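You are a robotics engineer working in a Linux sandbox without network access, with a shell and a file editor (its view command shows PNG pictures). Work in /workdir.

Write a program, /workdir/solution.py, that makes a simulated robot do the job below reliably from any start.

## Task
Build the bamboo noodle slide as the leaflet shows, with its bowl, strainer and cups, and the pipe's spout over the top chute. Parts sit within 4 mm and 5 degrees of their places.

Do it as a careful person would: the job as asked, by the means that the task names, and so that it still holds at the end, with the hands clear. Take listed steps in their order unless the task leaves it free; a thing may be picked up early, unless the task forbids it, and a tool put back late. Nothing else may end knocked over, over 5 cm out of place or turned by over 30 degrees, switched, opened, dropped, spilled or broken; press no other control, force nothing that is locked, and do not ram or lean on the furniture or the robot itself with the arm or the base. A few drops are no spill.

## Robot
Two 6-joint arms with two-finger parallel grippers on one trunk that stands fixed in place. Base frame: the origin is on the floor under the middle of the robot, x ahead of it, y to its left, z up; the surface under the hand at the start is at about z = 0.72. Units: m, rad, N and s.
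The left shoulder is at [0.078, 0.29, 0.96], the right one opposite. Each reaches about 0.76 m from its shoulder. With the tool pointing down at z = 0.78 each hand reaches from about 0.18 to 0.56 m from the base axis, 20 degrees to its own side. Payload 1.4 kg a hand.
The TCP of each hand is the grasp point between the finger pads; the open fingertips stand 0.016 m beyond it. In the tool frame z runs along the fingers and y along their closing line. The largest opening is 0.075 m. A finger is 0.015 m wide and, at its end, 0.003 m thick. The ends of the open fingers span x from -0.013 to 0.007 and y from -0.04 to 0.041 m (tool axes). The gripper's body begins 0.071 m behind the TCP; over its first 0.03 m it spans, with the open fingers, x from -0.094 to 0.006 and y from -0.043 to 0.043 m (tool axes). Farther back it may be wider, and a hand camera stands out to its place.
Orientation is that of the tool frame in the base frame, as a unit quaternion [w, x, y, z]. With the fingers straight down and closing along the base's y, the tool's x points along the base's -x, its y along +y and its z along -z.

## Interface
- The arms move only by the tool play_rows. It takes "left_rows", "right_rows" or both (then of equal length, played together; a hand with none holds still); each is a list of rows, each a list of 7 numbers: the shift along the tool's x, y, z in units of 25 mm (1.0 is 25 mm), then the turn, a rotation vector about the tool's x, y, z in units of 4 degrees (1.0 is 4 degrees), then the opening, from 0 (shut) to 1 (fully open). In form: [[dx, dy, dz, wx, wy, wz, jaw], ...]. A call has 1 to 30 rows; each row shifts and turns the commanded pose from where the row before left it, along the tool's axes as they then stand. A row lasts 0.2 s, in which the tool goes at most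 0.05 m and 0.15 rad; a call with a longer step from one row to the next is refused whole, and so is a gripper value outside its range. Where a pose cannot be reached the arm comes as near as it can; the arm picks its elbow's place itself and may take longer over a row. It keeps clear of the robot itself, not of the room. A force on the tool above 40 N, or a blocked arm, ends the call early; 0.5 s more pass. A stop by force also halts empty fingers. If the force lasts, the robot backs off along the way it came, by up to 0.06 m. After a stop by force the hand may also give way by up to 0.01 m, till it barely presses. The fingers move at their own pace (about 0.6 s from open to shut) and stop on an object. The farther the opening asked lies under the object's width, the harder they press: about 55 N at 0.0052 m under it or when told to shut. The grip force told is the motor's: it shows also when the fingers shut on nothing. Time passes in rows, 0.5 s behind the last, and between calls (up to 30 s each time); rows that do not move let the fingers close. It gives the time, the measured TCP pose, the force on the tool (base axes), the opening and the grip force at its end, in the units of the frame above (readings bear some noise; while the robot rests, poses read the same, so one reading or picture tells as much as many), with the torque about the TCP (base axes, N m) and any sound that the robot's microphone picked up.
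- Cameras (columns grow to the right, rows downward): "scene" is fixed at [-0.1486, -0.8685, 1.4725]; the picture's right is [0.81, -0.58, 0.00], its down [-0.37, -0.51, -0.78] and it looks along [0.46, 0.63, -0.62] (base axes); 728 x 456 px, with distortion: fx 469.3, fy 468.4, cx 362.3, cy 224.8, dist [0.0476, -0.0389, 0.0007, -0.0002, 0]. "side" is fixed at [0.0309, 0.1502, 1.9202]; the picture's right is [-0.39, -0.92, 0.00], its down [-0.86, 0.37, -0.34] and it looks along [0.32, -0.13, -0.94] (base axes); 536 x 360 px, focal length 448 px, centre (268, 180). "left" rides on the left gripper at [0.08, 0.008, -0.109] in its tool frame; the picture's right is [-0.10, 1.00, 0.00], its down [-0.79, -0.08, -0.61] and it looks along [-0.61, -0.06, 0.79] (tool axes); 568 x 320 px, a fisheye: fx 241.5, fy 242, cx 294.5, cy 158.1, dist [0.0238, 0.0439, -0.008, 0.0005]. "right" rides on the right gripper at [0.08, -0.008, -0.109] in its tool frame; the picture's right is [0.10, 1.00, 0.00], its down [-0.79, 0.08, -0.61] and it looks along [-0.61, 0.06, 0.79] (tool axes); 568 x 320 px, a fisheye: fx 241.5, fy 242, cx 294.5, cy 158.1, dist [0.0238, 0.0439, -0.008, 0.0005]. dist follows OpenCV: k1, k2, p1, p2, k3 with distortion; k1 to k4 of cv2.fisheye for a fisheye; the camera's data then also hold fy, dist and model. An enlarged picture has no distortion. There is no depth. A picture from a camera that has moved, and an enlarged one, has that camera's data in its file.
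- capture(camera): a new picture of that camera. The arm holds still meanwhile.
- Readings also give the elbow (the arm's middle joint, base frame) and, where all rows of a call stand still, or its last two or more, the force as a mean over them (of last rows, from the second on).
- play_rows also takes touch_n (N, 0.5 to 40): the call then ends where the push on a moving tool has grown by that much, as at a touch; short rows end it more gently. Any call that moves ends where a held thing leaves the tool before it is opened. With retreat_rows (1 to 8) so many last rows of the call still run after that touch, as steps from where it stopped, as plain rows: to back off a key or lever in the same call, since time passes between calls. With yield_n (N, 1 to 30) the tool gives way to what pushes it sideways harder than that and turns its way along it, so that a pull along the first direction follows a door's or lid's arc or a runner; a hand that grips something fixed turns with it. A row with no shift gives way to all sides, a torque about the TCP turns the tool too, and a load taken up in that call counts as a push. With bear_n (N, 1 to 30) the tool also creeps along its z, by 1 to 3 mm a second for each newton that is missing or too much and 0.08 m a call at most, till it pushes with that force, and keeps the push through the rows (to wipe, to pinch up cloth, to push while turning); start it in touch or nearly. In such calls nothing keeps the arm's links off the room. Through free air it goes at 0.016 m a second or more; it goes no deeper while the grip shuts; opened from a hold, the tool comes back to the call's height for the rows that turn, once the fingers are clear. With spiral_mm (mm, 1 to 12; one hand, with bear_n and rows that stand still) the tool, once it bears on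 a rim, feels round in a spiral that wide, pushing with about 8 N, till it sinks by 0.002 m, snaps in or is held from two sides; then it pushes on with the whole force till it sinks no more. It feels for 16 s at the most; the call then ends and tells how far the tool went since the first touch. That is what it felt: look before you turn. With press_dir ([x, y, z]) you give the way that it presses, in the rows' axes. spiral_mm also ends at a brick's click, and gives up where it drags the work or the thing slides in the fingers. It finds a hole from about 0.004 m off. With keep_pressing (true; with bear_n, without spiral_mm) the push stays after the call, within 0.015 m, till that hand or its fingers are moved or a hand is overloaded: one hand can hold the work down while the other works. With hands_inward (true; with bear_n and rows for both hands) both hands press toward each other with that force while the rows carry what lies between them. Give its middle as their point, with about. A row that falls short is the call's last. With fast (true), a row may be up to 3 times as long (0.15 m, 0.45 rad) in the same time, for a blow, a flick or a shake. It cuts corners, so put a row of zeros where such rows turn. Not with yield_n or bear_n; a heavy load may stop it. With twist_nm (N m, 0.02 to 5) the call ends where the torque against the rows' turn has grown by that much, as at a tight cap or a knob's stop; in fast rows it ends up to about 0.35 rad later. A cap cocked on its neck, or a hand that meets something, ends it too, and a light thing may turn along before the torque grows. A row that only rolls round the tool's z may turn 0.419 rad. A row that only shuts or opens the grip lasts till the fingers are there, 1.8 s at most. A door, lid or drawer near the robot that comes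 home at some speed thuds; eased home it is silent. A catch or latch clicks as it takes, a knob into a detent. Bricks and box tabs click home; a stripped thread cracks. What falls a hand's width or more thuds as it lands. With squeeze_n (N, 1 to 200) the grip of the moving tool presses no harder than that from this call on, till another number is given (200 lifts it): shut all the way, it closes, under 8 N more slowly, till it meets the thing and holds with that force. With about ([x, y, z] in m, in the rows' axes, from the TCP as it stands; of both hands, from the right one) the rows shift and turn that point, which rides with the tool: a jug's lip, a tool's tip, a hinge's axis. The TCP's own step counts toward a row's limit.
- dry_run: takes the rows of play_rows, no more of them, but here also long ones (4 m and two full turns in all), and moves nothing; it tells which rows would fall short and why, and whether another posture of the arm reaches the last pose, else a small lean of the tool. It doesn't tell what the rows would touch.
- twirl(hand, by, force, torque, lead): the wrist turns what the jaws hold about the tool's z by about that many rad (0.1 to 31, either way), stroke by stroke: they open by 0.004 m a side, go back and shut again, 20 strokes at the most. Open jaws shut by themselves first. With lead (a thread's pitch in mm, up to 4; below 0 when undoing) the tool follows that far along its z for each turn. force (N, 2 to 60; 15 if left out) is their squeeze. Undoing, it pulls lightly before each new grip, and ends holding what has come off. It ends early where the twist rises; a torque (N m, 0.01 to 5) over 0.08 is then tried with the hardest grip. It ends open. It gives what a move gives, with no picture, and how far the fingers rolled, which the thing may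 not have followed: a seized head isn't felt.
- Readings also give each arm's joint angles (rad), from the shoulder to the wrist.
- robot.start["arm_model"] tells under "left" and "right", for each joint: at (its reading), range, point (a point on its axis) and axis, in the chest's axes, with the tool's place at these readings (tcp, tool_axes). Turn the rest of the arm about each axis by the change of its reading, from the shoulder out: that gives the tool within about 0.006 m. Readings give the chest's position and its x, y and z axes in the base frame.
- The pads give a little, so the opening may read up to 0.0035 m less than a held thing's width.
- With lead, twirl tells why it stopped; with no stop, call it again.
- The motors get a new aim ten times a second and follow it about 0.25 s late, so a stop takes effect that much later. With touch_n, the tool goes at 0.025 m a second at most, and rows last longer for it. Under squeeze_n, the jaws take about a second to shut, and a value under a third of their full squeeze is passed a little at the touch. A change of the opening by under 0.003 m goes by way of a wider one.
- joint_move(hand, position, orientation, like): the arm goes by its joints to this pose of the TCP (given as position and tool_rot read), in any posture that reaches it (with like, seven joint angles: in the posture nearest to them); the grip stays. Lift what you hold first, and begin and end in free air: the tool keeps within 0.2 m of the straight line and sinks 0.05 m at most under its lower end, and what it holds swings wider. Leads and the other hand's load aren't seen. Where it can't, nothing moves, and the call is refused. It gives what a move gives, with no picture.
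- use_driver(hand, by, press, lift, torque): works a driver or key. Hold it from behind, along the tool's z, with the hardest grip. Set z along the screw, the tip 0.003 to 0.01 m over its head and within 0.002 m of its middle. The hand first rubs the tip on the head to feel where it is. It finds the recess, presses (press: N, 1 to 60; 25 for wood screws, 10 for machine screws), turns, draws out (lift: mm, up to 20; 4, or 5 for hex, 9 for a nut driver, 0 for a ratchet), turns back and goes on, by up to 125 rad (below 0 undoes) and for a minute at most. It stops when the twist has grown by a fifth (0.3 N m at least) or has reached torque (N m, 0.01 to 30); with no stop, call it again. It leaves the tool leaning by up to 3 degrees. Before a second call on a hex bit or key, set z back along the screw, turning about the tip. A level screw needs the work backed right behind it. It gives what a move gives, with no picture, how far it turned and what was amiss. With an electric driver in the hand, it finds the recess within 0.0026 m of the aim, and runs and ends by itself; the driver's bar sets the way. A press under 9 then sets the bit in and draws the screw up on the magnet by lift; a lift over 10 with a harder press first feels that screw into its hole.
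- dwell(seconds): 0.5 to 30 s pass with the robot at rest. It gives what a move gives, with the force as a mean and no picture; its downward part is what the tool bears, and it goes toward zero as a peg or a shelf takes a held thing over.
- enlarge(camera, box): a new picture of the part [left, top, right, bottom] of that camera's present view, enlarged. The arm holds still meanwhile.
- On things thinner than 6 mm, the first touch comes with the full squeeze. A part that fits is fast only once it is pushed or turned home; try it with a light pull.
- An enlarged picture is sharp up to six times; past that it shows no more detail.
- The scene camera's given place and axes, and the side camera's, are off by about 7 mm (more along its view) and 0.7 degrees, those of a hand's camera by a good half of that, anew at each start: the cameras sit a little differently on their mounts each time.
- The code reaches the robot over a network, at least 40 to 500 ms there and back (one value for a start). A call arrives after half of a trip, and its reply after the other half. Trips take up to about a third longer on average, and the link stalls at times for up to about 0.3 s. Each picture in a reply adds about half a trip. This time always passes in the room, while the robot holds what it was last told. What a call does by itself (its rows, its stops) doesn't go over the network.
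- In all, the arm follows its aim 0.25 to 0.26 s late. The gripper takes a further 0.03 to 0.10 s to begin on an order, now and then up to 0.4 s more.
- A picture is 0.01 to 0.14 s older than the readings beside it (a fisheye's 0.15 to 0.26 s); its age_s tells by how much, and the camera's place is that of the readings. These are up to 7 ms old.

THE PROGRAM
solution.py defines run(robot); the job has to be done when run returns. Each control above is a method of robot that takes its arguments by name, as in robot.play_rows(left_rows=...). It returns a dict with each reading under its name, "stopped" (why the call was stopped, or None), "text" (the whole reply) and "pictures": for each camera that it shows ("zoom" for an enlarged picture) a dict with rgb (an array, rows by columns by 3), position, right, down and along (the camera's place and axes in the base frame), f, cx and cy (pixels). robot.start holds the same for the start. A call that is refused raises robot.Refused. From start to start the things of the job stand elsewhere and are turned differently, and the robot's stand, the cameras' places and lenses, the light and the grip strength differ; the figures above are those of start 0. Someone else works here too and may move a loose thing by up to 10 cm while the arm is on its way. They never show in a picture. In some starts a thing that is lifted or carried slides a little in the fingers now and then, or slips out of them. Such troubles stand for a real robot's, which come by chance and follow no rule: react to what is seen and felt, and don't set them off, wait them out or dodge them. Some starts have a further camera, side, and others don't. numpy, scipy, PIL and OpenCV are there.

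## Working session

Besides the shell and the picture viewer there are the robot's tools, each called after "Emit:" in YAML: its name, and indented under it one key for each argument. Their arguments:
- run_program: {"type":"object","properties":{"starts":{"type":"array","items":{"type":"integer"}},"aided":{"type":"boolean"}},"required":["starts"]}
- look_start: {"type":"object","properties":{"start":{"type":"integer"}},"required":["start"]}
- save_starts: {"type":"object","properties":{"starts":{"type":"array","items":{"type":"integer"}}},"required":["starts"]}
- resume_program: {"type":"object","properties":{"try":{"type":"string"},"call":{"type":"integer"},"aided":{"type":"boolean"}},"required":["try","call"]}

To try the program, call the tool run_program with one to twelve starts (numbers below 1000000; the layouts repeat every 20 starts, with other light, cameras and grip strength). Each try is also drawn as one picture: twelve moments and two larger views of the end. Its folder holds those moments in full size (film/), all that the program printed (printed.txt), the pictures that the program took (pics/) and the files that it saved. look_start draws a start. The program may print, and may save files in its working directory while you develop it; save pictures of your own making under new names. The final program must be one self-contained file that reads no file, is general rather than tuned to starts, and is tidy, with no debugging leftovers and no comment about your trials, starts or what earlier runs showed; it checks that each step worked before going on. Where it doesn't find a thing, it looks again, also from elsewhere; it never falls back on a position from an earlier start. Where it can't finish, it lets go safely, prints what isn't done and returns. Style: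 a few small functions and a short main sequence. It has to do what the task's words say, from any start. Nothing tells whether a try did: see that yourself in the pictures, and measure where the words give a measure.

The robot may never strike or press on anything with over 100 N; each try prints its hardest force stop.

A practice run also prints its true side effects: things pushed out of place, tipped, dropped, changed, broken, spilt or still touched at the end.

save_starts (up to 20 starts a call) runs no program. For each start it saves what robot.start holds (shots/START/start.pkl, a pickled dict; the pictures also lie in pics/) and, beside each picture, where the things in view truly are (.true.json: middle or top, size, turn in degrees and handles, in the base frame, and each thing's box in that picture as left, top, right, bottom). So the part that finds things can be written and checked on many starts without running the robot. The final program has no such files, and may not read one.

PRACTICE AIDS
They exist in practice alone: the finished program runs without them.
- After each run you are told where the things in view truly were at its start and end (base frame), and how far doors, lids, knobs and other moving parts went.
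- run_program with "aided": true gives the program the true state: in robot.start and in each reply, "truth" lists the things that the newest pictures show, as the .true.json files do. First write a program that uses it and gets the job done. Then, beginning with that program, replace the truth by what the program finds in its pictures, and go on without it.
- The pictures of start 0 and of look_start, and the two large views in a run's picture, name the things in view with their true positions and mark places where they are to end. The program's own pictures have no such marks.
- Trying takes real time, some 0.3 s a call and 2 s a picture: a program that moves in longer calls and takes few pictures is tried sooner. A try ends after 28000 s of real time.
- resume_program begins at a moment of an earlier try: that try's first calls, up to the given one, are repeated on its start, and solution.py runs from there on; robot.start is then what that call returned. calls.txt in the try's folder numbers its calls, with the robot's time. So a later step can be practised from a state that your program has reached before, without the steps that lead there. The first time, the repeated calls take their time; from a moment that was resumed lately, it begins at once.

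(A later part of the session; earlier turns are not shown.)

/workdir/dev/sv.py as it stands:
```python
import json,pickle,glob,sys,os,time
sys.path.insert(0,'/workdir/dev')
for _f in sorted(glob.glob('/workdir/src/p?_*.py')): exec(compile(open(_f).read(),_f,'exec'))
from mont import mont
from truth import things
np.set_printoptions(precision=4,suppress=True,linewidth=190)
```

```bash
cd /workdir; cat src/pb_plan.py src/pc_hand.py
```

```text
# ---------------------------------------------------------------- choosing a hand and a grasp

WIDTHS = {"cup": 0.052, "bowl": 0.005, "strainer": 0.010, "chute": 0.046, **dict.fromkeys(LENGTHS, 0.024)}
OPENINGS = {kind: max(width + 0.015, 0.024) for kind, width in WIDTHS.items()}
# Ranges of where along a part it is pinched and how deep between the pads (mm), and of the tool's tilt and roll (degrees).
PINCHES = {"cup": [(47, 47), (-3, -3), (-60, 30), (0, 0)], "bowl": [(35, 35), (3, 3), (-60, 30), (-8, -8)],
           "strainer": [(30, 30), (8, 10.5), (-60, 30), (-4, -4)], "chute": [(-100, 60), (1, 1), (-60, 30), (-45, 45)],
           **{kind: [(max(top - 110, 32), top - 7), (2, 12), (-90, 45), (0, 0)] for kind, top in LENGTHS.items()}}
WALLS = {"bowl": 45.3, "strainer": 44.8}
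BACK_OFF, LIFT = 0.065, 0.04
SPINS = turn(2, np.arange(24) * np.pi / 12)
# Costs of moves.
EASY, FAIR, HARD, HOPELESS = 2.2, 6, 10, 25
Move = collections.namedtuple("Move", "cost arm thing grasp goal")


def cheapest(moves):
    return min(moves, key=lambda move: move.cost, default=Move(np.inf, None, None, None, None))


def lies(pose):
    return pose[..., 2, 2] < 0.7


@functools.cache
def surface_of(kind):
    return tree_of(MESHES[kind].cloud(0.002))


def pinches(kind, shares, lying):
    """Tool frames in a part's frame, each from five numbers between 0 and 1, and how awkward each is."""
    low, high = np.transpose([(12, LENGTHS[kind] - 7), (6, 14), (-110, 110), (0, 0)] if lying and kind in LENGTHS else PINCHES[kind])
    place, depth, tilt, roll = (low + shares[:, :4] * (high - low)).T
    yaw = np.pi * (np.round(shares[:, 4]) if kind in ("chute", *WALLS) else 2 * shares[:, 4])
    point, costs = shift(0, WALLS.get(kind, 0) / 1000, place / 1000) @ turn(0, np.radians(roll)), (tilt / 110) ** 2 + np.maximum(depth - 4, 0) / 12
    if kind == "chute":
        # From the side, the fingers have to reach past the far rim, and to meet that first.
        point = CHUTE_AXIS @ shift(place / 1000) @ turn(0, np.radians(roll)) @ shift(0, -roll * np.abs(roll) / 460e3, -np.abs(roll) / 4.4e3)
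        costs += (roll / 24) ** 2 + ((place + 20) / 70) ** 2
    frames = point @ turn(2, yaw) @ turn(0, np.pi) @ turn(1, np.radians(tilt)) @ shift(0.002 - depth / 5000, 0, -depth / 1000)
    balls = np.concatenate([hand_balls(round(OPENINGS[kind] * 1000)), *(balls for link, balls in LIMB_BALLS if link == 5)])
    gaps = surface_of(kind).query(apply(frames, balls[:, :3]), distance_upper_bound=0.045)[0] - balls[:, 3]
    return frames, np.where((gaps > 0.003 + 0.04 * norm(balls[:, :3], axis=1)).all(1), costs, np.inf)


def rate(room, arm, kind, poses, grasps):
    """For each pose of a part and each grasp: the cost of coming in, holding and lifting, and the tool's frame."""
    tools = poses[:, None, None] @ (SPINS if kind in ROUND else SPINS[:1])[:, None] @ grasps
    q = arm.solve(np.array([tools @ shift(z=-BACK_OFF), tools @ shift(z=-0.4 * BACK_OFF), tools, shift(z=LIFT) @ tools]))
    slack, costs = arm.slack(q).min(0), np.full(tools.shape[:3], np.inf)
    q = q[:, slack > 0.01]
    comfort = np.concatenate([room.comfort(arm, q[:3], OPENINGS[kind]), room.comfort(arm, q[2:], WIDTHS[kind])]).min(0)
    costs[slack > 0.01] = np.maximum(comfort, 0.25) ** -2 + 60 * np.maximum(0.25 - comfort, 0)
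    costs += (0.12 / np.clip(slack, 0.01, 0.4)) ** 2
    return costs.min(1), np.take_along_axis(tools, costs.argmin(1)[:, None, :, None, None], 1)[:, 0]


def good_grasps(bench, room, arm, kind, poses, many):
    """Unlike grasps that suit a part at all these poses, and their costs: drawn by chance, then bettered step by step."""
    def judged(shares):
        frames, costs = pinches(kind, shares, lies(poses).all())
        clear = np.isfinite(costs)
        rated, tools = rate(room, arm, kind, poses, frames[clear])
        frames[clear], costs[clear] = inv(poses[0]) @ tools[0], costs[clear] + rated.sum(0)
        return frames, costs

    count = 48 if many else 12
    drawn = 4 * count if kind in ROUND else 1500
    shares = np.clip(bench.dice.uniform(-0.1, 1.1, (drawn, 5)), 0, 1)
    frames, costs = judged(shares)
    keep = np.argsort(costs * bench.dice.uniform(1, count / 8, drawn))[:count]
    for size in 0.12, 0.08, 0.05, 0.03:
        if EASY < costs[keep].min() < np.inf:
            steps = bench.dice.normal(0, size, (drawn // 6 // count + 3, count, 5))
            shares = np.clip([shares[keep], *(shares[keep] + steps)], 0, 1).reshape(-1, 5)
            frames, costs = judged(shares)
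            keep = costs.reshape(-1, count).argmin(0) * count + np.arange(count)
    keep = keep[costs[keep] <= max(costs[keep].min(), HOPELESS)]
    return frames[keep], costs[keep]


def free_spots(bench, room, thing):
    """Poses on open parts of the table: upright, and lying too for a thing that lies."""
    spots = []
    for way in resting_ways(thing.kind)[:None if lies(thing.pose) else 1]:
        places = bench.dice.uniform(bench.safe.min_bound, bench.safe.max_bound, (3000, 2))
        poses = shift(*places.T, TABLE) @ turn(2, bench.dice.uniform(0, 2 * np.pi, 3000)) @ way
        points = apply(poses, thing.mesh.cloud(0.025))
        inside = (bench.safe.find_simplex(points[..., :2]) >= 0) | (points[..., 2] > TABLE + 0.02)
        poses, points = poses[inside.all(1)], points[inside.all(1)]
        spots += list(poses[room.free(points).min(1) > 0.035][:40 if thing.kind in ROUND else 400])
    return np.reshape(spots, (-1, 4, 4))


def legs(bench, room, thing, pose, spots):
    """For each spot, the easiest move of a thing between a pose and that spot."""
    moves = []
    for arm in bench.arms.values():
        grasps, costs = good_grasps(bench, room, arm, thing.kind, pose[None], lies(thing.pose) or thing.kind not in ROUND)
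        totals = rate(room, arm, thing.kind, spots, grasps)[0] + costs
        moves.append([Move(total.min(), arm, thing, grasps[total.argmin()], spot) for total, spot in zip(totals, spots)])
    return [cheapest(pair) for pair in zip(*moves)]


def direct_move(bench, thing, goal, variety):
    room, moves = Room(bench, [thing]), []
    for arm in bench.arms.values():
        grasps, costs = good_grasps(bench, room, arm, thing.kind, np.array([thing.pose, goal]), lies(thing.pose))
        moves += [Move(cost + bench.dice.uniform(0, variety), arm, thing, grasp, None) for grasp, cost in zip(grasps, costs)]
    return cheapest(moves)


def staging_move(bench, thing, goal):
    """The easiest move of a thing to a spot from which it can go on to its goal, or else to one that both hands reach well.

    Its cost is that of the moves that follow too."""
    room, moves = Room(bench, [thing]), []
    spots = free_spots(bench, room, thing)
    for first, second in zip(*(legs(bench, room, thing, pose, spots) for pose in (thing.pose, goal))):
        before, after = (norm(pose[:2, 3] - (0.3, 0)) for pose in (thing.pose, first.goal))
        moves.append(first._replace(cost=first.cost + 2 + min(second.cost, FAIR + 20 * after if after < before - 0.1 else np.inf)))
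    return cheapest(moves)


def clearing_move(bench, thing, loose):
    """A move that takes the nearest loose neighbour of a thing out of the way."""
    def distance(pose):
        return norm(pose[..., :2, 3] - thing.pose[:2, 3], axis=-1)

    for other in sorted((other for other in loose if 0 < distance(other.pose) < 0.15), key=lambda other: distance(other.pose)):
        room = Room(bench, [other])
        spots = free_spots(bench, room, other)
        move = cheapest(legs(bench, room, other, other.pose, spots[distance(spots) > 0.17]))
        if move.cost < FAIR:
            return move


def best_move(bench, things, goal, loose, variety):
    """The next move towards getting one of some things to a goal: straight there, to a spot, or of a thing that is in the way."""
    move = cheapest(direct_move(bench, thing, goal, variety) for thing in things)
    if move.cost > FAIR + variety:
        move = cheapest([move, *(staging_move(bench, thing, goal) for thing in things)])
    if move.cost > HARD + variety:
        move = next(filter(None, (clearing_move(bench, thing, loose) for thing in things)), move)
    return move


# ---------------------------------------------------------------- picking and placing

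# How far a part sinks into its seat from where it may first touch it, and how far aside it may then be.
DEPTHS = {"cup": 0.005, "bowl": 0.005, "strainer": 0.008, "chute": 0.0115, **dict.fromkeys(LENGTHS, 0.016)}
AIMS = {"cup": 0.0014, "bowl": 0.0012, "strainer": 0.002, "chute": 0.002, **dict.fromkeys(LENGTHS, 0.002)}
# How much farther the hand is sent, to press it home; the strainer is let go just above the bowl's rim.
PRESSES = {"cup": 0.002, "bowl": 0.002, "strainer": -0.002, "chute": 0.003, **dict.fromkeys(LENGTHS, 0.003)}
IN_HAND = {kind: np.r_[np.full(3, 0.002), np.radians([5, 4, 8] if kind in ("bowl", "strainer") else [2, 4, 3])] for kind in WIDTHS}
NUDGE = spread_of(1, 0, 0, 0.25)
EMPTY = 0.0015


def misfit(thing, goal):
    """A thing's shift and turn from a goal; a round thing's turn about its own axis does not count."""
    off = inv(goal) @ thing.pose
    return unframe(off @ turn(2, -yaw_of(off)) if thing.kind in ROUND else off)


def aside(thing, goal):
    """How far a thing's feet are beside their places."""
    feet = np.outer(CHUTE_FEET if thing.kind == "chute" else [0], X) / 1000
    return norm((apply(thing.pose, feet) - apply(goal, feet))[:, :2], axis=1).max()


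def sits(thing, goal, high=0.003):
    """Whether a thing is in its place, and all the way down."""
    off, points = misfit(thing, goal), thing.mesh.cloud(0.01)
    return aside(thing, goal) < 0.004 and norm(off[3:]) < np.radians(4.5) and (apply(frame(off), points) - points)[:, 2].max() < high


def look_closer(bench, things, but=None):
    """Learns from the two cameras that show the last of some things best, enlarged on it. Gives each thing's best share."""
    points = np.concatenate([apply(things[-1].pose @ shift(dx, dy, dz), things[-1].mesh.cloud(0.02))
                             for dx, dy, dz in itertools.product((-0.04, 0.04), (-0.04, 0.04), (-0.04, 0.01))])
    shown = {name: len(bench.sketch(bench.view(name), things[-1:]).edges(0)[0]) for name in bench.cameras if name != but}
    best = collections.defaultdict(float)
    for name in sorted((name for name in shown if shown[name] > 12), key=lambda name: (name in SIDE, -shown[name]))[:2]:
        for thing, share in bench.learn(name, bench.picture(name, points), things).items():
            best[thing] = max(share, best[thing])
    return best


def look(bench, arm, things, sure=lambda: True, view=None):
    """Learns from the hand's camera, and from others unless that makes sure. Gives whether the first and the last thing show."""
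    shares = collections.defaultdict(float, bench.learn(arm.hand, view or bench.picture(arm.hand), things))
    ends = things[0], things[-1]
    closer = shares if min(shares[thing] for thing in ends) > FOUND and sure() else look_closer(bench, things, arm.hand)
    return min(max(shares[thing], closer[thing]) for thing in ends) > FOUND


def find_in_hand(bench, arm, landmarks=()):
    """Finds how the part sits between the fingers, where it may have slid."""
    thing, view = arm.held, bench.picture(arm.hand)
    spread, held, tries = IN_HAND[thing.kind], inv(arm.pose) @ thing.pose, []
    for slide in [np.zeros(6), *bench.dice.normal(0, spread * [2, 1, 2, 1, 2.5, 1], (40, 6))]:
        thing.put(arm.pose @ frame(slide) @ held, spread, arm)
        share = np.nan_to_num(bench.fit(arm.hand, bench.sketch(view, [thing]), 0, thing)[0])
        tries.append((share - 0.015 * norm(slide / spread), slide))
        if max(score for score, _ in tries) > max(0.66 - 0.02 * len(tries), 0.45):
            break
    thing.put(arm.pose @ frame(max(tries, key=lambda one: one[0])[1]) @ held, spread, arm)
    note("in hand", thing, len(tries), tries[0][0], max(t[0] for t in tries))
    if not look(bench, arm, [*landmarks, thing], view=view):
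        raise Setback(f"the {thing.kind} or the base does not show where it should be")
    note("slid", unframe(inv(arm.pose) @ thing.pose @ inv(held)))


def pick(bench, arm, thing, grasp):
    arm.reset(arm.command)
    arm.opening = OPENINGS[thing.kind]
    travel(bench, arm, arm.solve(thing.pose @ grasp @ shift(z=-BACK_OFF)))
    for tries in range(4):
        if not look(bench, arm, [thing]):
            raise Setback(f"the {thing.kind} is not where it was")
        near = thing.pose @ grasp @ shift(z=-0.028)
        if tries == 3 or (tries and norm((inv(near) @ arm.pose)[:2, 3]) < 0.003):
            break
        arm.run_up(near, -near[:3, 2])
    arm.glide(thing.pose @ grasp)
    note("at grasp", unframe(inv(thing.pose @ grasp) @ arm.pose))
    arm.grip(0)
    if not 0.75 * WIDTHS[thing.kind] - 0.002 < arm.gap < WIDTHS[thing.kind] + 0.007:
        raise Setback(f"the {thing.kind} was not caught")
    arm.held, arm.origin = thing, thing.pose
    thing.put(thing.pose, IN_HAND[thing.kind], arm)
    note("gap", arm.gap)
    arm.glide(shift(z=LIFT) @ arm.pose, 0.005)
    find_in_hand(bench, arm)


def tool_for(arm, goal, height):
    """The tool's frame that has the held part this high over a goal."""
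    return shift(z=height) @ goal @ inv(arm.held.pose) @ arm.pose


def carry(bench, arm, goals):
    """Takes the held part over the easiest of some goals, and gives that one. A round part's frame is turned to match it."""
    thing, grasp = arm.held, inv(arm.held.pose) @ arm.pose
    costs, tools = rate(Room(bench), arm, thing.kind, shift(z=0.006) @ goals, grasp[None])
    if not (costs < 2 * HOPELESS).any():
        raise Setback(f"the {thing.kind} sits badly in the hand")
    goal, tool = goals[costs.argmin()], tools[costs.argmin(), 0]
    thing.offset = thing.offset @ turn(2, -yaw_of(inv(goal) @ tool @ inv(grasp)))
    travel(bench, arm, arm.solve(tool_for(arm, goal, LIFT)))
    return goal


def withdraw(arm, opening):
    arm.grip(opening)
    poses = arm.pose @ shift(z=np.linspace(0, -BACK_OFF, 9))
    arm.glide(poses[np.cumprod(arm.slack(arm.solve(poses[1:])) > -0.02).sum()], 0.008)


def release(arm, goal, carrier=None):
    thing, arm.held = arm.held, None
    thing.put(goal @ turn(2, yaw_of(inv(goal) @ thing.pose)), spread_of(2, 2, 2, 2), carrier)
    withdraw(arm, OPENINGS[thing.kind])


def set_down(bench, arm, goals):
    """Puts the held part on the table, to be taken anew."""
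    thing, goal = arm.held, carry(bench, arm, goals)
    with contextlib.suppress(Setback):
        find_in_hand(bench, arm)
    arm.run_up(tool_for(arm, goal, 0.014), Z)
    look(bench, arm, [thing])
    arm.glide(tool_for(arm, goal, -0.003), 0.003)
    note("set", thing, misfit(thing, goal), arm.force)
    release(arm, goal)
    if not look(bench, arm, [thing]):
        raise Setback(f"the {thing.kind} did not stay where it was put")
    note("released", thing, misfit(thing, goal))


def aim(bench, arm, seat):
    """Holds the part just over its seat, by what the cameras show."""
    thing = arm.held
    for tries in range(6):
        arm.run_up(tool_for(arm, seat.pose, DEPTHS[seat.kind] + (0.008 if tries else 0.011)), Z)
        if not look(bench, arm, [*bench.landmarks(), thing], sure=lambda: tries > 0):
            raise Setback(f"the {seat.kind} or the base does not show where it should be")
        note("ran up", thing, misfit(thing, seat.pose), arm.bias * 1e3 + 0j, arm.friction * 1e3 + 0j)
        if aside(thing, seat.pose) < AIMS[seat.kind] * (1 + tries / 6) and norm(misfit(thing, seat.pose)[3:]) < np.radians(1.5):
            return


def stir(arm, goal):
    """Works a part that has caught on an edge into its seat: presses it down and leads it round in shrinking circles."""
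    angles, radii = np.arange(24) * np.pi / 4, np.linspace(0.0035, 0, 24)
    arm.follow(arm.reach(shift(radii * np.cos(angles), radii * np.sin(angles)) @ tool_for(arm, goal, -0.01)))


def lower(bench, arm, seat):
    """Sinks the part into its seat. Gives whether it is home."""
    thing, press = arm.held, PRESSES[seat.kind]

    def home():
        return sits(thing, seat.pose, 0.003 + max(-2 * press, 0))

    arm.glide(shift(z=-press - misfit(thing, seat.pose)[2]) @ arm.pose, 0.0025)
    note("lowered", thing, misfit(thing, seat.pose), arm.force)
    if press > 0 and misfit(thing, seat.pose)[2] > 0.002:
        stir(arm, seat.pose)
        arm.glide(tool_for(arm, seat.pose, -press))
        note("stirred", thing, misfit(thing, seat.pose), arm.force)
    thing.loosen(IN_HAND[seat.kind] / 2)
    bench.base.loosen(NUDGE)
    seen = look(bench, arm, [*bench.landmarks(), thing], sure=home)
    note("seen down", thing, misfit(thing, seat.pose))
    return seen and home()


def insert(bench, arm, seat):
    """Puts the held part into its seat."""
    thing = arm.held
    carry(bench, arm, seat.pose[None])
    for _ in range(4):
        bench.base.loosen(NUDGE)
        find_in_hand(bench, arm, bench.landmarks())
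        aim(bench, arm, seat)
        if lower(bench, arm, seat):
            break
        arm.glide(shift(z=DEPTHS[seat.kind] + 0.018 - misfit(thing, seat.pose)[2]) @ arm.pose, 0.004)
    else:
        raise Setback(f"the {seat.kind} does not go into its seat")
    release(arm, seat.pose, bench.base)
    if not look(bench, arm, [*bench.landmarks(), thing], sure=lambda: sits(thing, seat.pose, 0.002)) or not sits(thing, seat.pose):
        raise Setback(f"the {seat.kind} does not sit right")
    note("released", thing, misfit(thing, seat.pose))
    if seat.kind in LENGTHS:
        thing.put(seat.pose @ turn(2, yaw_of(inv(seat.pose) @ thing.pose)), spread_of(0.3, 0.2, 0.2, 1), bench.base)
```

```bash
cd /workdir; cat src/pd_job.py dev/rec.py dev/build.sh dev/sum.sh
```

```text
# ---------------------------------------------------------------- the job

class Seat:
    """Where a part belongs on the base."""

    def __init__(self, bench, kind, name, offset):
        self.bench, self.kind, self.name, self.offset = bench, kind, name, offset

    @property
    def pose(self):
        return self.bench.base.pose @ self.offset

    @property
    def thing(self):
        """The part that is in the seat, or nearly."""
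        return next((thing for thing in self.bench.known(self.kind) if norm(misfit(thing, self.pose)[:3]) < 0.03), None)

    @property
    def filled(self):
        return not self.bench.base.lost and self.thing is not None and sits(self.thing, self.pose)


def leaflet_steps(bench):
    """The seats, in the leaflet's order."""
    deck = DECKS["base"][2]
    seats = [Seat(bench, kind, f"a {kind}", spot(xy, deck)) for kind in ("cup", "bowl") for xy in RINGS[kind]]
    seats.append(Seat(bench, "strainer", "the strainer", seats[-1].offset @ shift(z=STRAINER_SEAT)))
    for colour in "red", "yellow", "blue":
        a, b = np.array(SOCKETS[colour])
        chute = spot((a + b) / 2, deck + LENGTHS[colour]) @ turn(2, np.arctan2(*(b - a)[::-1])) @ spot((-np.mean(CHUTE_FEET), 0))
        seats += [*(Seat(bench, colour, f"a {colour} post", spot(xy, deck)) for xy in (a, b)),
                  Seat(bench, "chute", f"the chute on the {colour} posts", chute)]
    return [*seats, Seat(bench, "pipe", "the pipe", spot(SOCKETS["pipe"][0], deck))]


def fill(bench, seats, seat, variety):
    """Takes a part to a seat, or makes a move that prepares for it."""
    placed = [other.thing for other in seats]
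    loose = [thing for thing in bench.known() if thing.kind in WIDTHS and thing not in placed]
    things = [seat.thing] if seat.thing else [thing for thing in loose if thing.kind == seat.kind]
    move = best_move(bench, things, shift(z=max(-2 * PRESSES[seat.kind], 0)) @ seat.pose, loose, variety)
    if move.cost > HOPELESS:
        raise Setback(f"no hand can bring {seat.name}")
    note("move", move.thing, move.arm.hand, move.cost, unframe(move.grasp), move.goal is None)
    for arm in bench.arms.values():
        if arm is not move.arm:
            park(bench, arm)
    pick(bench, move.arm, move.thing, move.grasp)
    if move.goal is None:
        insert(bench, move.arm, seat)
    else:
        set_down(bench, move.arm, move.goal[None])


def empty_hands(bench):
    """Sets down what a hand still holds, and takes note of what it has lost."""
    for arm in bench.arms.values():
        thing = arm.held
        if thing and arm.opening == 0:
            arm.grip(0)
        if thing and arm.gap > EMPTY:
            arm.glide(shift(z=0.025) @ arm.pose, 0.004)
            spots = free_spots(bench, Room(bench), thing)
            try:
                set_down(bench, arm, spots)
            finally:
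                if arm.held:
                    set_down(bench, arm, arm.origin[None])
        elif thing:
            arm.held, thing.lost = None, True
            thing.put(arm.origin, ROUGH)
        if arm.opening == 0:
            withdraw(arm, min(arm.gap + 0.018, FULL_GAP))


def inspect(bench, seats):
    """Looks the finished slide over, with the hands clear of it."""
    for arm in bench.arms.values():
        park(bench, arm)
    things, points = [seat.thing for seat in seats], cloud_of([seat.thing for seat in seats], 0.03)[1:]
    for thing in things:
        thing.loosen(spread_of(1, 1, 0.7, 0.7))
    views = {name: bench.picture(name, points) for name in bench.cameras}
    for name, view in views.items():
        bench.learn(name, view, [bench.base, *things])
    for seat, thing in zip(seats, things):
        share = evidence(views.values(), thing, [other for other in bench.known() if other is not thing])
        note("final", thing, share, misfit(thing, seat.pose))
        if share < GONE or not seat.filled:
            raise Setback(f"{seat.name} is out of place")


def build(bench, seats):
    """Fills the seats in their order; after a setback, it takes stock and goes on from the first that is not right."""
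    setbacks = collections.Counter()
    while max(setbacks.values(), default=0) < 5:
        try:
            empty_hands(bench)
            take_stock(bench)
            for seat in seats:
                for _ in range(7):
                    if not seat.filled:
                        fill(bench, seats, seat, 0.5 * setbacks[sum(other.filled for other in seats)])
                if not seat.filled:
                    raise Setback(f"{seat.name} was only moved about")
            return inspect(bench, seats)
        except Setback as reason:
            print("Setback:", reason)
            note("SETBACK", reason)
            setbacks[sum(seat.filled for seat in seats)] += 1


def main(robot):
    bench = Bench(robot)
    seats = leaflet_steps(bench)
    with contextlib.suppress(Setback):
        for arm in bench.arms.values():
            arm.travel([arm.joints() - [0, 0.25, 0, 0, 0, 0], PARKED])
    build(bench, seats)
    with contextlib.suppress(Setback):
        empty_hands(bench)
        for arm in bench.arms.values():
            park(bench, arm)
    missing = [seat.name for seat in seats if not seat.filled]
    print("Not in place: " + ", ".join(missing) if missing else "The slide is built.")




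import pickle, time, traceback
class Recorder:
    def __init__(self, robot): self.robot, self.start, self.Refused, self.log = robot, robot.start, robot.Refused, [('start', {}, robot.start)]
    def __getattr__(self, name):
        def call(**k):
            try: r = getattr(self.robot, name)(**k)
            except self.Refused as e: self.log.append((name, k, str(e))); raise
            self.log.append((name, k, r)); return r
        return call
NOTES, REC = [], []
def _show(a):
    if isinstance(a, Thing): return a.kind
    if isinstance(a, np.ndarray) and a.dtype == complex: return str(a.real.round().astype(int))
    if isinstance(a, np.ndarray) and a.shape == (6,): return '[%.1f %.1f %.1f | %.1f %.1f %.1f]' % (*(a[:3] * 1e3), *np.degrees(a[3:]))
    if isinstance(a, np.ndarray): return str(a.round(3 if abs(a).max() < 1 else 1))
    return '%.3g' % a if isinstance(a, (float, np.floating)) else str(a)
def note(*a):
    log = REC[0].log if REC else []
    NOTES.append('%d %.0fs ' % (len(log) - 1, next((r['time'] for _, _, r in log[::-1] if isinstance(r, dict) and 'time' in r), 0)) + ' '.join(map(_show, a)))
_learn = Bench.learn
def _traced(self, name, view, things):
    shares = _learn(self, name, view, things)
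    note('   see', name, *('%s %.2f' % (getattr(t, 'kind', 'hand'), v) for t, v in shares.items()))
    return shares
Bench.learn = _traced
def run(robot):
    rec = Recorder(robot); REC[:] = [rec]; NOTES.clear()
    import os; open('t0.txt','w').write(os.getcwd())
    try: main(rec)
    except Exception: note(traceback.format_exc()); print(traceback.format_exc()[-400:])
    finally: pickle.dump(rec.log, open('log.pkl', 'wb')); open('notes.txt', 'w').write('\n'.join(NOTES) + '\n')
#!/bin/bash
cd /workdir; export LC_ALL=C; cat src/p?_*.py "$@" > solution.py; python -c "import solution" && wc -l solution.py
#!/bin/bash
for d in /workdir/runs/$1_*; do echo "== $d $(stat -c %y $d/t0.txt | cut -c12-19) $(stat -c %y $d/notes.txt | cut -c12-19)"; grep -E "move|SETBACK|Trace|Error|stirred" $d/notes.txt | awk '{if($3=="move") printf "%s:%s%s%s(%.1f) ", $1,substr($4,1,3),toupper(substr($5,1,1)),($NF=="True"?"":">"),$6; else if($3=="stirred") printf "~%s ", $7; else print "\n   " $0}'; echo; done
```

```bash
cd /workdir; dev/sum.sh 014; echo; grep -n "" runs/014_start23/notes.txt | sed -n '1,400p' | grep -v " see " | tail -50; cat dev/rp.py; ls runs/014_start23 runs/014_start23/film
```

```text
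== /workdir/runs/014_start23 18:08:14 18:15:48
50:cupL(1.5) 72:cupL(1.5) 95:bowR(1.4) 
   107 248s SETBACK the bowl was not caught
113:bowR(1.5) 
   118 259s SETBACK the bowl is not where it was
122:bowR(1.5) 
   127 265s SETBACK the bowl is not where it was
131:bowR(1.6) 
   136 271s SETBACK the bowl is not where it was
140:bowR(1.5) 
   145 277s SETBACK the bowl is not where it was

== /workdir/runs/014_start24 18:08:14 18:29:29
28:cupL(1.4) 49:cupL(1.5) 71:bowR(1.4) 94:strR(4.0) 117:redR(1.8) 137:redR(4.0) 158:chuL(1.7) 181:yelR(1.7) 206:yelR(2.0) ~-0.3 233:chuL(2.3) 260:bluR>(5.4) 278:bluL(1.7) 300:bluR(2.9) 323:chuL(4.3) 348:pipR>(6.3) 366:pipL(2.1) 
== /workdir/runs/014_start34 18:08:11 18:48:34
29:cupL(1.4) 49:cupL(1.5) 70:bowR(1.4) 93:strR(3.8) 
   100 244s SETBACK the strainer is not where it was
104:strR(3.9) 126:redR(1.8) 146:yelR>(1.5) 163:yelR>(1.8) 182:bluR>(1.6) 199:bluR>(1.6) 218:redR>(14.6) 237:yelR>(1.4) 256:redR>(11.0) 
   273 813s SETBACK a red post was only moved about
277:redL(5.3) 299:chuL(1.9) 319:yelR(1.7) 341:yelR(2.2) 360:chuL(2.9) ~0.2 395:bluR(2.2) ~7.4 ~16.6 ~16.1 ~2.6 479:bluR(3.0) 503:chuL(6.8) 539:pipR>(5.9) 560:pipL(1.8) 
== /workdir/runs/014_start35 18:08:14 18:28:12
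28:cupR(1.5) 47:cupR(1.4) 67:bowR(1.9) 96:strR(4.1) 118:redR(1.9) ~-0.7 139:redR(2.2) 
   148 348s SETBACK the right arm has no free way
162:redR(2.2) 181:chuL(4.2) 204:yelR(1.7) 226:yelR(1.6) 245:chuL(1.9) 266:bluR(1.6) 288:bluR(1.6) 310:chuL(2.2) 342:pipR(1.6) 

30:50 155s move cup left 1.46 [-1.4 0.2 43.3 | 9.0 159.6 -1.6] True
33:56 174s at grasp [0.5 0.7 0.9 | 0.0 0.6 -0.1]
34:57 175s gap 0.0496
35:59 178s in hand cup 6 0.56 0.56
37:59 178s slid [-0.8 -0.8 0.8 | 0.1 -1.3 -0.5]
38:61 182s in hand cup 1 0.669 0.669
40:61 182s slid [-0.3 0.2 0.5 | -0.6 -0.1 0.4]
44:65 185s ran up cup [-2.1 -2.0 15.4 | -0.6 0.6 -0.0] [-2  4 -8  1 -3  0] [ 7 23 14 14 13 12]
46:67 189s ran up cup [-0.7 -0.7 11.1 | -0.3 -0.1 0.0] [-1  3 -9  1 -1  0] [ 7 23 14 14 12 12]
47:68 191s lowered cup [-0.7 -0.2 -0.6 | -0.2 -0.1 -0.0] [-0.7 -0.4  3.9]
49:69 191s seen down cup [1.3 -2.0 -0.7 | -0.4 0.1 -0.0]
51:72 195s released cup [0.8 -2.0 -0.3 | 0.9 0.1 -0.0]
52:72 195s move cup left 1.53 [-0.3 -0.2 43.0 | -46.5 138.0 14.9] True
55:78 206s at grasp [0.3 -0.0 -0.5 | 0.2 0.3 0.1]
56:79 208s gap 0.0488
57:81 210s in hand cup 8 0.519 0.519
59:81 210s slid [0.6 0.1 -0.2 | 0.2 -1.5 -0.2]
60:83 217s in hand cup 5 0.575 0.578
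62:83 217s slid [0.5 0.4 -1.0 | -0.1 -0.2 0.4]
65:86 220s ran up cup [-1.0 -3.4 12.7 | -0.8 0.1 0.0] [ 0 -2 -4 -5  2  2] [ 7 22 13 15 12 11]
67:88 223s ran up cup [0.2 -2.5 10.7 | -0.4 -0.1 -0.0] [-1 -1 -8 -3  2  0] [ 8 23 12 15 12 12]
69:90 226s ran up cup [-0.8 -0.6 14.2 | -0.1 0.3 -0.0] [-2  1 -7 -7 -2  0] [ 8 23 12 16 13 12]
70:91 229s lowered cup [1.2 1.6 1.9 | 0.3 -0.1 -0.0] [ 0.2 -0.1  3.4]
72:92 229s seen down cup [1.1 0.3 0.6 | -0.1 -0.4 0.0]
74:95 233s released cup [0.1 0.4 -0.1 | 0.8 -0.3 0.0]
75:95 233s move bowl right 1.43 [10.6 44.5 38.0 | -23.3 -175.0 11.8] True
82:106 248s at grasp [1.5 7.3 -0.9 | -2.0 0.1 -0.1]
83:107 248s SETBACK the bowl was not caught
90:113 252s move bowl right 1.51 [43.5 13.9 37.5 | 102.2 136.1 -24.3] True
94:118 259s SETBACK the bowl is not where it was
101:122 259s move bowl right 1.52 [-45.7 1.3 38.0 | 123.8 124.1 10.6] True
105:127 265s SETBACK the bowl is not where it was
112:131 265s move bowl right 1.61 [-40.5 -21.2 37.7 | 84.3 143.7 2.2] True
116:136 271s SETBACK the bowl is not where it was
123:140 271s move bowl right 1.51 [-45.7 1.4 38.0 | 123.1 123.0 8.4] True
127:145 277s SETBACK the bowl is not where it was
from t9 import *
class Replay:
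    class Refused(Exception): pass
    def __init__(s,d): s.log=pickle.load(open(d+'/log.pkl','rb')); s.start=s.log[0][2]; s.i=0
    def __getattr__(s,name):
        if name.startswith('__'): raise AttributeError
        def call(**k):
            s.i+=1
            if s.i>=len(s.log): raise EOFError
            n,kk,r=s.log[s.i]; assert n==name,(s.i,n,name)
            if isinstance(r,str): raise s.Refused(r)
            return r
        return call
def surveyed(d):
    r=Replay(d); b=Bench(r); vs=survey(b)
    for y in range(3): vs.append(b.picture('scene',table_grid(.1)))
    return b,vs
runs/014_start23:
calls.txt
film
film.png
log.pkl
notes.txt
pics
printed.txt
solution.py
t0.txt

runs/014_start23/film:
00_0s.png
01_13s.png
02_26s.png
03_43s.png
04_87s.png
05_121s.png
06_139s.png
07_174s.png
08_208s.png
09_245s.png
10_259s.png
11_283s.png
```

```bash
cd /workdir; sed -n '75,127p' runs/014_start23/notes.txt; sed -n '92,120p' runs/014_start23/calls.txt | cut -c1-150; ls runs/014_start23/pics | grep png | tail -45 | tr '\n' ' '; cat dev/mont.py; cat dev/t28.py
```

```text
95 233s move bowl right 1.43 [10.6 44.5 38.0 | -23.3 -175.0 11.8] True
99 242s    see right bowl 0.13
100 242s    see scene bowl 0.56
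101 242s    see left bowl 0.61
103 245s    see right bowl 0.18
104 245s    see scene bowl 0.67
105 245s    see left bowl 0.63
106 248s at grasp [1.5 7.3 -0.9 | -2.0 0.1 -0.1]
107 248s SETBACK the bowl was not caught
113 252s    see left hand 0.79
113 252s    see right hand 0.71
113 252s    see scene base 0.62
113 252s    see side base 0.60
113 252s    see left base 0.61
113 252s    see right base 0.54
113 252s move bowl right 1.51 [43.5 13.9 37.5 | 102.2 136.1 -24.3] True
116 259s    see right bowl 0.06
117 259s    see scene bowl 0.09
118 259s    see side bowl 0.02
118 259s SETBACK the bowl is not where it was
122 259s    see left hand 0.78
122 259s    see right hand 0.77
122 259s    see scene base 0.62
122 259s    see side base 0.64
122 259s    see left base 0.60
122 259s    see right
122 259s move bowl right 1.52 [-45.7 1.3 38.0 | 123.8 124.1 10.6] True
125 265s    see right bowl 0.09
126 265s    see scene bowl 0.09
127 265s    see side bowl 0.07
127 265s SETBACK the bowl is not where it was
131 265s    see left hand 0.86
131 265s    see right
131 265s    see scene base 0.60
131 265s    see side base 0.62
131 265s    see left base 0.61
131 265s    see right
131 265s move bowl right 1.61 [-40.5 -21.2 37.7 | 84.3 143.7 2.2] True
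134 271s    see right bowl 0.10
135 271s    see scene bowl 0.09
136 271s    see side bowl 0.06
136 271s SETBACK the bowl is not where it was
140 271s    see left hand 0.84
140 271s    see right hand 0.76
140 271s    see scene base 0.63
140 271s    see side base 0.65
140 271s    see left base 0.58
140 271s    see right
140 271s move bowl right 1.51 [-45.7 1.4 38.0 | 123.1 123.0 8.4] True
143 277s    see right bowl 0.11
144 277s    see scene bowl 0.07
145 277s    see side bowl 0.06
145 277s SETBACK the bowl is not where it was
92 229.1 s capture
93 230.1 s play_rows
94 232.9 s play_rows
95 232.9 s capture
96 237.4 s play_rows
97 238.1 s joint_move
98 241.5 s play_rows
99 241.6 s capture
100 241.7 s enlarge
101 241.8 s enlarge
102 245.1 s play_rows
103 245.2 s capture
104 245.3 s enlarge
105 245.4 s enlarge
106 247.5 s play_rows
107 248.4 s play_rows
108 249.4 s play_rows
109 252.2 s play_rows
110 252.2 s capture
111 252.3 s capture
112 252.4 s capture
113 252.5 s capture
114 255.4 s joint_move
115 258.7 s play_rows
116 258.8 s capture
117 259.0 s enlarge
118 259.1 s enlarge
119 259.2 s capture
120 259.3 s capture
090_left.png 094_left.png 096_left.png 101_left.png 103_left.png 106_left.png 107_zoom.png 109_left.png 111_left.png 113_left.png 117_left.png 121_right.png 122_zoom.png 123_zoom.png 125_right.png 127_zoom.png 128_zoom.png 133_scene.png 134_side.png 135_left.png 136_right.png 139_right.png 140_zoom.png 141_zoom.png 142_scene.png 143_side.png 144_left.png 145_right.png 148_right.png 149_zoom.png 150_zoom.png 151_scene.png 152_side.png 153_left.png 154_right.png 157_right.png 158_zoom.png 159_zoom.png 160_scene.png 161_side.png 162_left.png 163_right.png 166_right.png 167_zoom.png 168_zoom.png import sys,cv2,numpy as np
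def mont(ims,cols,out,scale=1.0,labels=None):
    ims=[cv2.imread(i) if isinstance(i,str) else i for i in ims]
    if scale!=1: ims=[cv2.resize(i,None,fx=scale,fy=scale,interpolation=cv2.INTER_AREA if scale<1 else cv2.INTER_CUBIC) for i in ims]
    H=max(i.shape[0] for i in ims);W=max(i.shape[1] for i in ims)
    rows=-(-len(ims)//cols)
    M=np.zeros((rows*H,cols*W,3),np.uint8)
    for k,i in enumerate(ims):
        r,c=divmod(k,cols); M[r*H:r*H+i.shape[0],c*W:c*W+i.shape[1]]=i
        if labels: cv2.putText(M,str(labels[k]),(c*W+3,r*H+14),0,.5,(0,0,255),1)
    cv2.imwrite(out,M)
if __name__=='__main__':
    fs=sys.argv[4:]
    mont(fs,int(sys.argv[2]),sys.argv[1],float(sys.argv[3]),[f.split('/')[-1][:-4] for f in fs])
from sv import *
L=pickle.load(open(sys.argv[1]+'/log.pkl','rb')); h=sys.argv[2]; name=sys.argv[5] if len(sys.argv)>5 else None
for i in range(int(sys.argv[3]),int(sys.argv[4])+1):
    n,k,r=L[i]
    if isinstance(r,str): print(i,n,'REFUSED',r[:200]); continue
    s='%d %s %s'%(i,n,k.get('camera',len(k.get(h+'_rows',[]))))
    if h+'_finger_gap' in r: s+=' t%.0f gap %.1f grip %.0f F %s q %s'%(r['time'],r[h+'_finger_gap']*1e3,r[h+'_grip_force'],r[h+'_contact_force'],np.delete(r[h+'_joint angles'],2))
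    if name and 'truth' in r: s+=' '+' '.join('%s y%.0f t%.0f'%(t['centre'],t['yaw'],t['tilt']) for t in (r['truth']['things'] if isinstance(r['truth'],dict) else r['truth']) if name in t['name'] and (len(sys.argv)<7 or eval(sys.argv[6])))
    print(s, r.get('stopped') or '', *[f'{a}={r[a]}' for a in r if 'sound' in a or 'heard' in a])
```

```bash
cd /workdir; P=runs/014_start23/pics; python dev/mont.py v/a.png 3 0.9 $P/121_right.png $P/122_zoom.png $P/123_zoom.png $P/125_right.png $P/127_zoom.png $P/128_zoom.png $P/133_scene.png $P/136_right.png $P/139_right.png; cd dev; python t28.py ../runs/014_start23 right 95 120 bowl | cut -c1-250
```

```text
95 capture left [0.387, -0.539, 0.741] y2 t0 
96 play_rows 0 t237 gap 75.2 grip 0 F [0.3, -0.9, 1.4] q [ 0.002 -0.33   1.677  1.3    1.36  -0.503] [0.387, -0.539, 0.741] y2 t0 
97 joint_move 0 t238 gap 75.2 grip 0 F [1.5, -0.2, 2.4] q [ 0.002 -0.33   1.677  1.3    1.36  -0.503] [0.387, -0.539, 0.741] y2 t0 
98 play_rows 14 t242 gap 24.0 grip 0 F [-6.0, 2.2, -0.1] q [-0.351  0.757  1.442  0.983  1.726 -0.089] [0.387, -0.539, 0.741] y2 t0 
99 capture right [0.387, -0.539, 0.741] y2 t0 
100 enlarge scene [0.387, -0.539, 0.741] y2 t0 
101 enlarge left [0.387, -0.539, 0.741] y2 t0 
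102 play_rows 13 t245 gap 24.0 grip 0 F [0.5, 0.1, 3.1] q [-0.401  0.813  1.487  0.873  1.717 -0.145] [0.387, -0.539, 0.741] y2 t0 
103 capture right [0.387, -0.539, 0.741] y2 t0 
104 enlarge scene [0.387, -0.539, 0.741] y2 t0 
105 enlarge left [0.387, -0.539, 0.741] y2 t0 
106 play_rows 7 t248 gap 24.0 grip 0 F [0.1, 1.0, 3.0] q [-0.41   0.859  1.527  0.789  1.682 -0.159] [0.387, -0.536, 0.756] y0 t39 
107 play_rows 1 t248 gap 0.0 grip 46 F [-0.8, 1.4, 2.3] q [-0.417  0.862  1.527  0.782  1.686 -0.169] [0.384, -0.558, 0.741] y3 t0 
108 play_rows 1 t249 gap 18.0 grip 0 F [0.1, 1.0, 1.1] q [-0.417  0.862  1.527  0.775  1.688 -0.169] [0.384, -0.558, 0.741] y3 t0 
109 play_rows 11 t252 gap 18.0 grip 0 F [-1.0, -0.5, -3.3] q [-0.396  0.75   1.459  0.965  1.682 -0.147] [0.384, -0.558, 0.741] y3 t0 
110 capture scene [0.384, -0.558, 0.741] y3 t0 
111 capture side [0.384, -0.558, 0.741] y3 t0 
112 capture left [0.384, -0.558, 0.741] y3 t0 
113 capture right [0.384, -0.558, 0.741] y3 t0 
114 joint_move 0 t255 gap 18.0 grip 0 F [-0.3, -0.1, -2.8] q [-0.396  0.75   1.457  0.967  1.682 -0.145] [0.384, -0.558, 0.741] y3 t0 
115 play_rows 14 t259 gap 24.0 grip 0 F [0.9, 0.4, -1.4] q [-0.436  0.749  1.445  0.876  1.878  0.827] [0.384, -0.558, 0.741] y3 t0 
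116 capture right [0.384, -0.558, 0.741] y3 t0 
117 enlarge scene [0.384, -0.558, 0.741] y3 t0 
118 enlarge side [0.384, -0.558, 0.741] y3 t0 
119 capture scene [0.384, -0.558, 0.741] y3 t0 
120 capture side [0.384, -0.558, 0.741] y3 t0 
```

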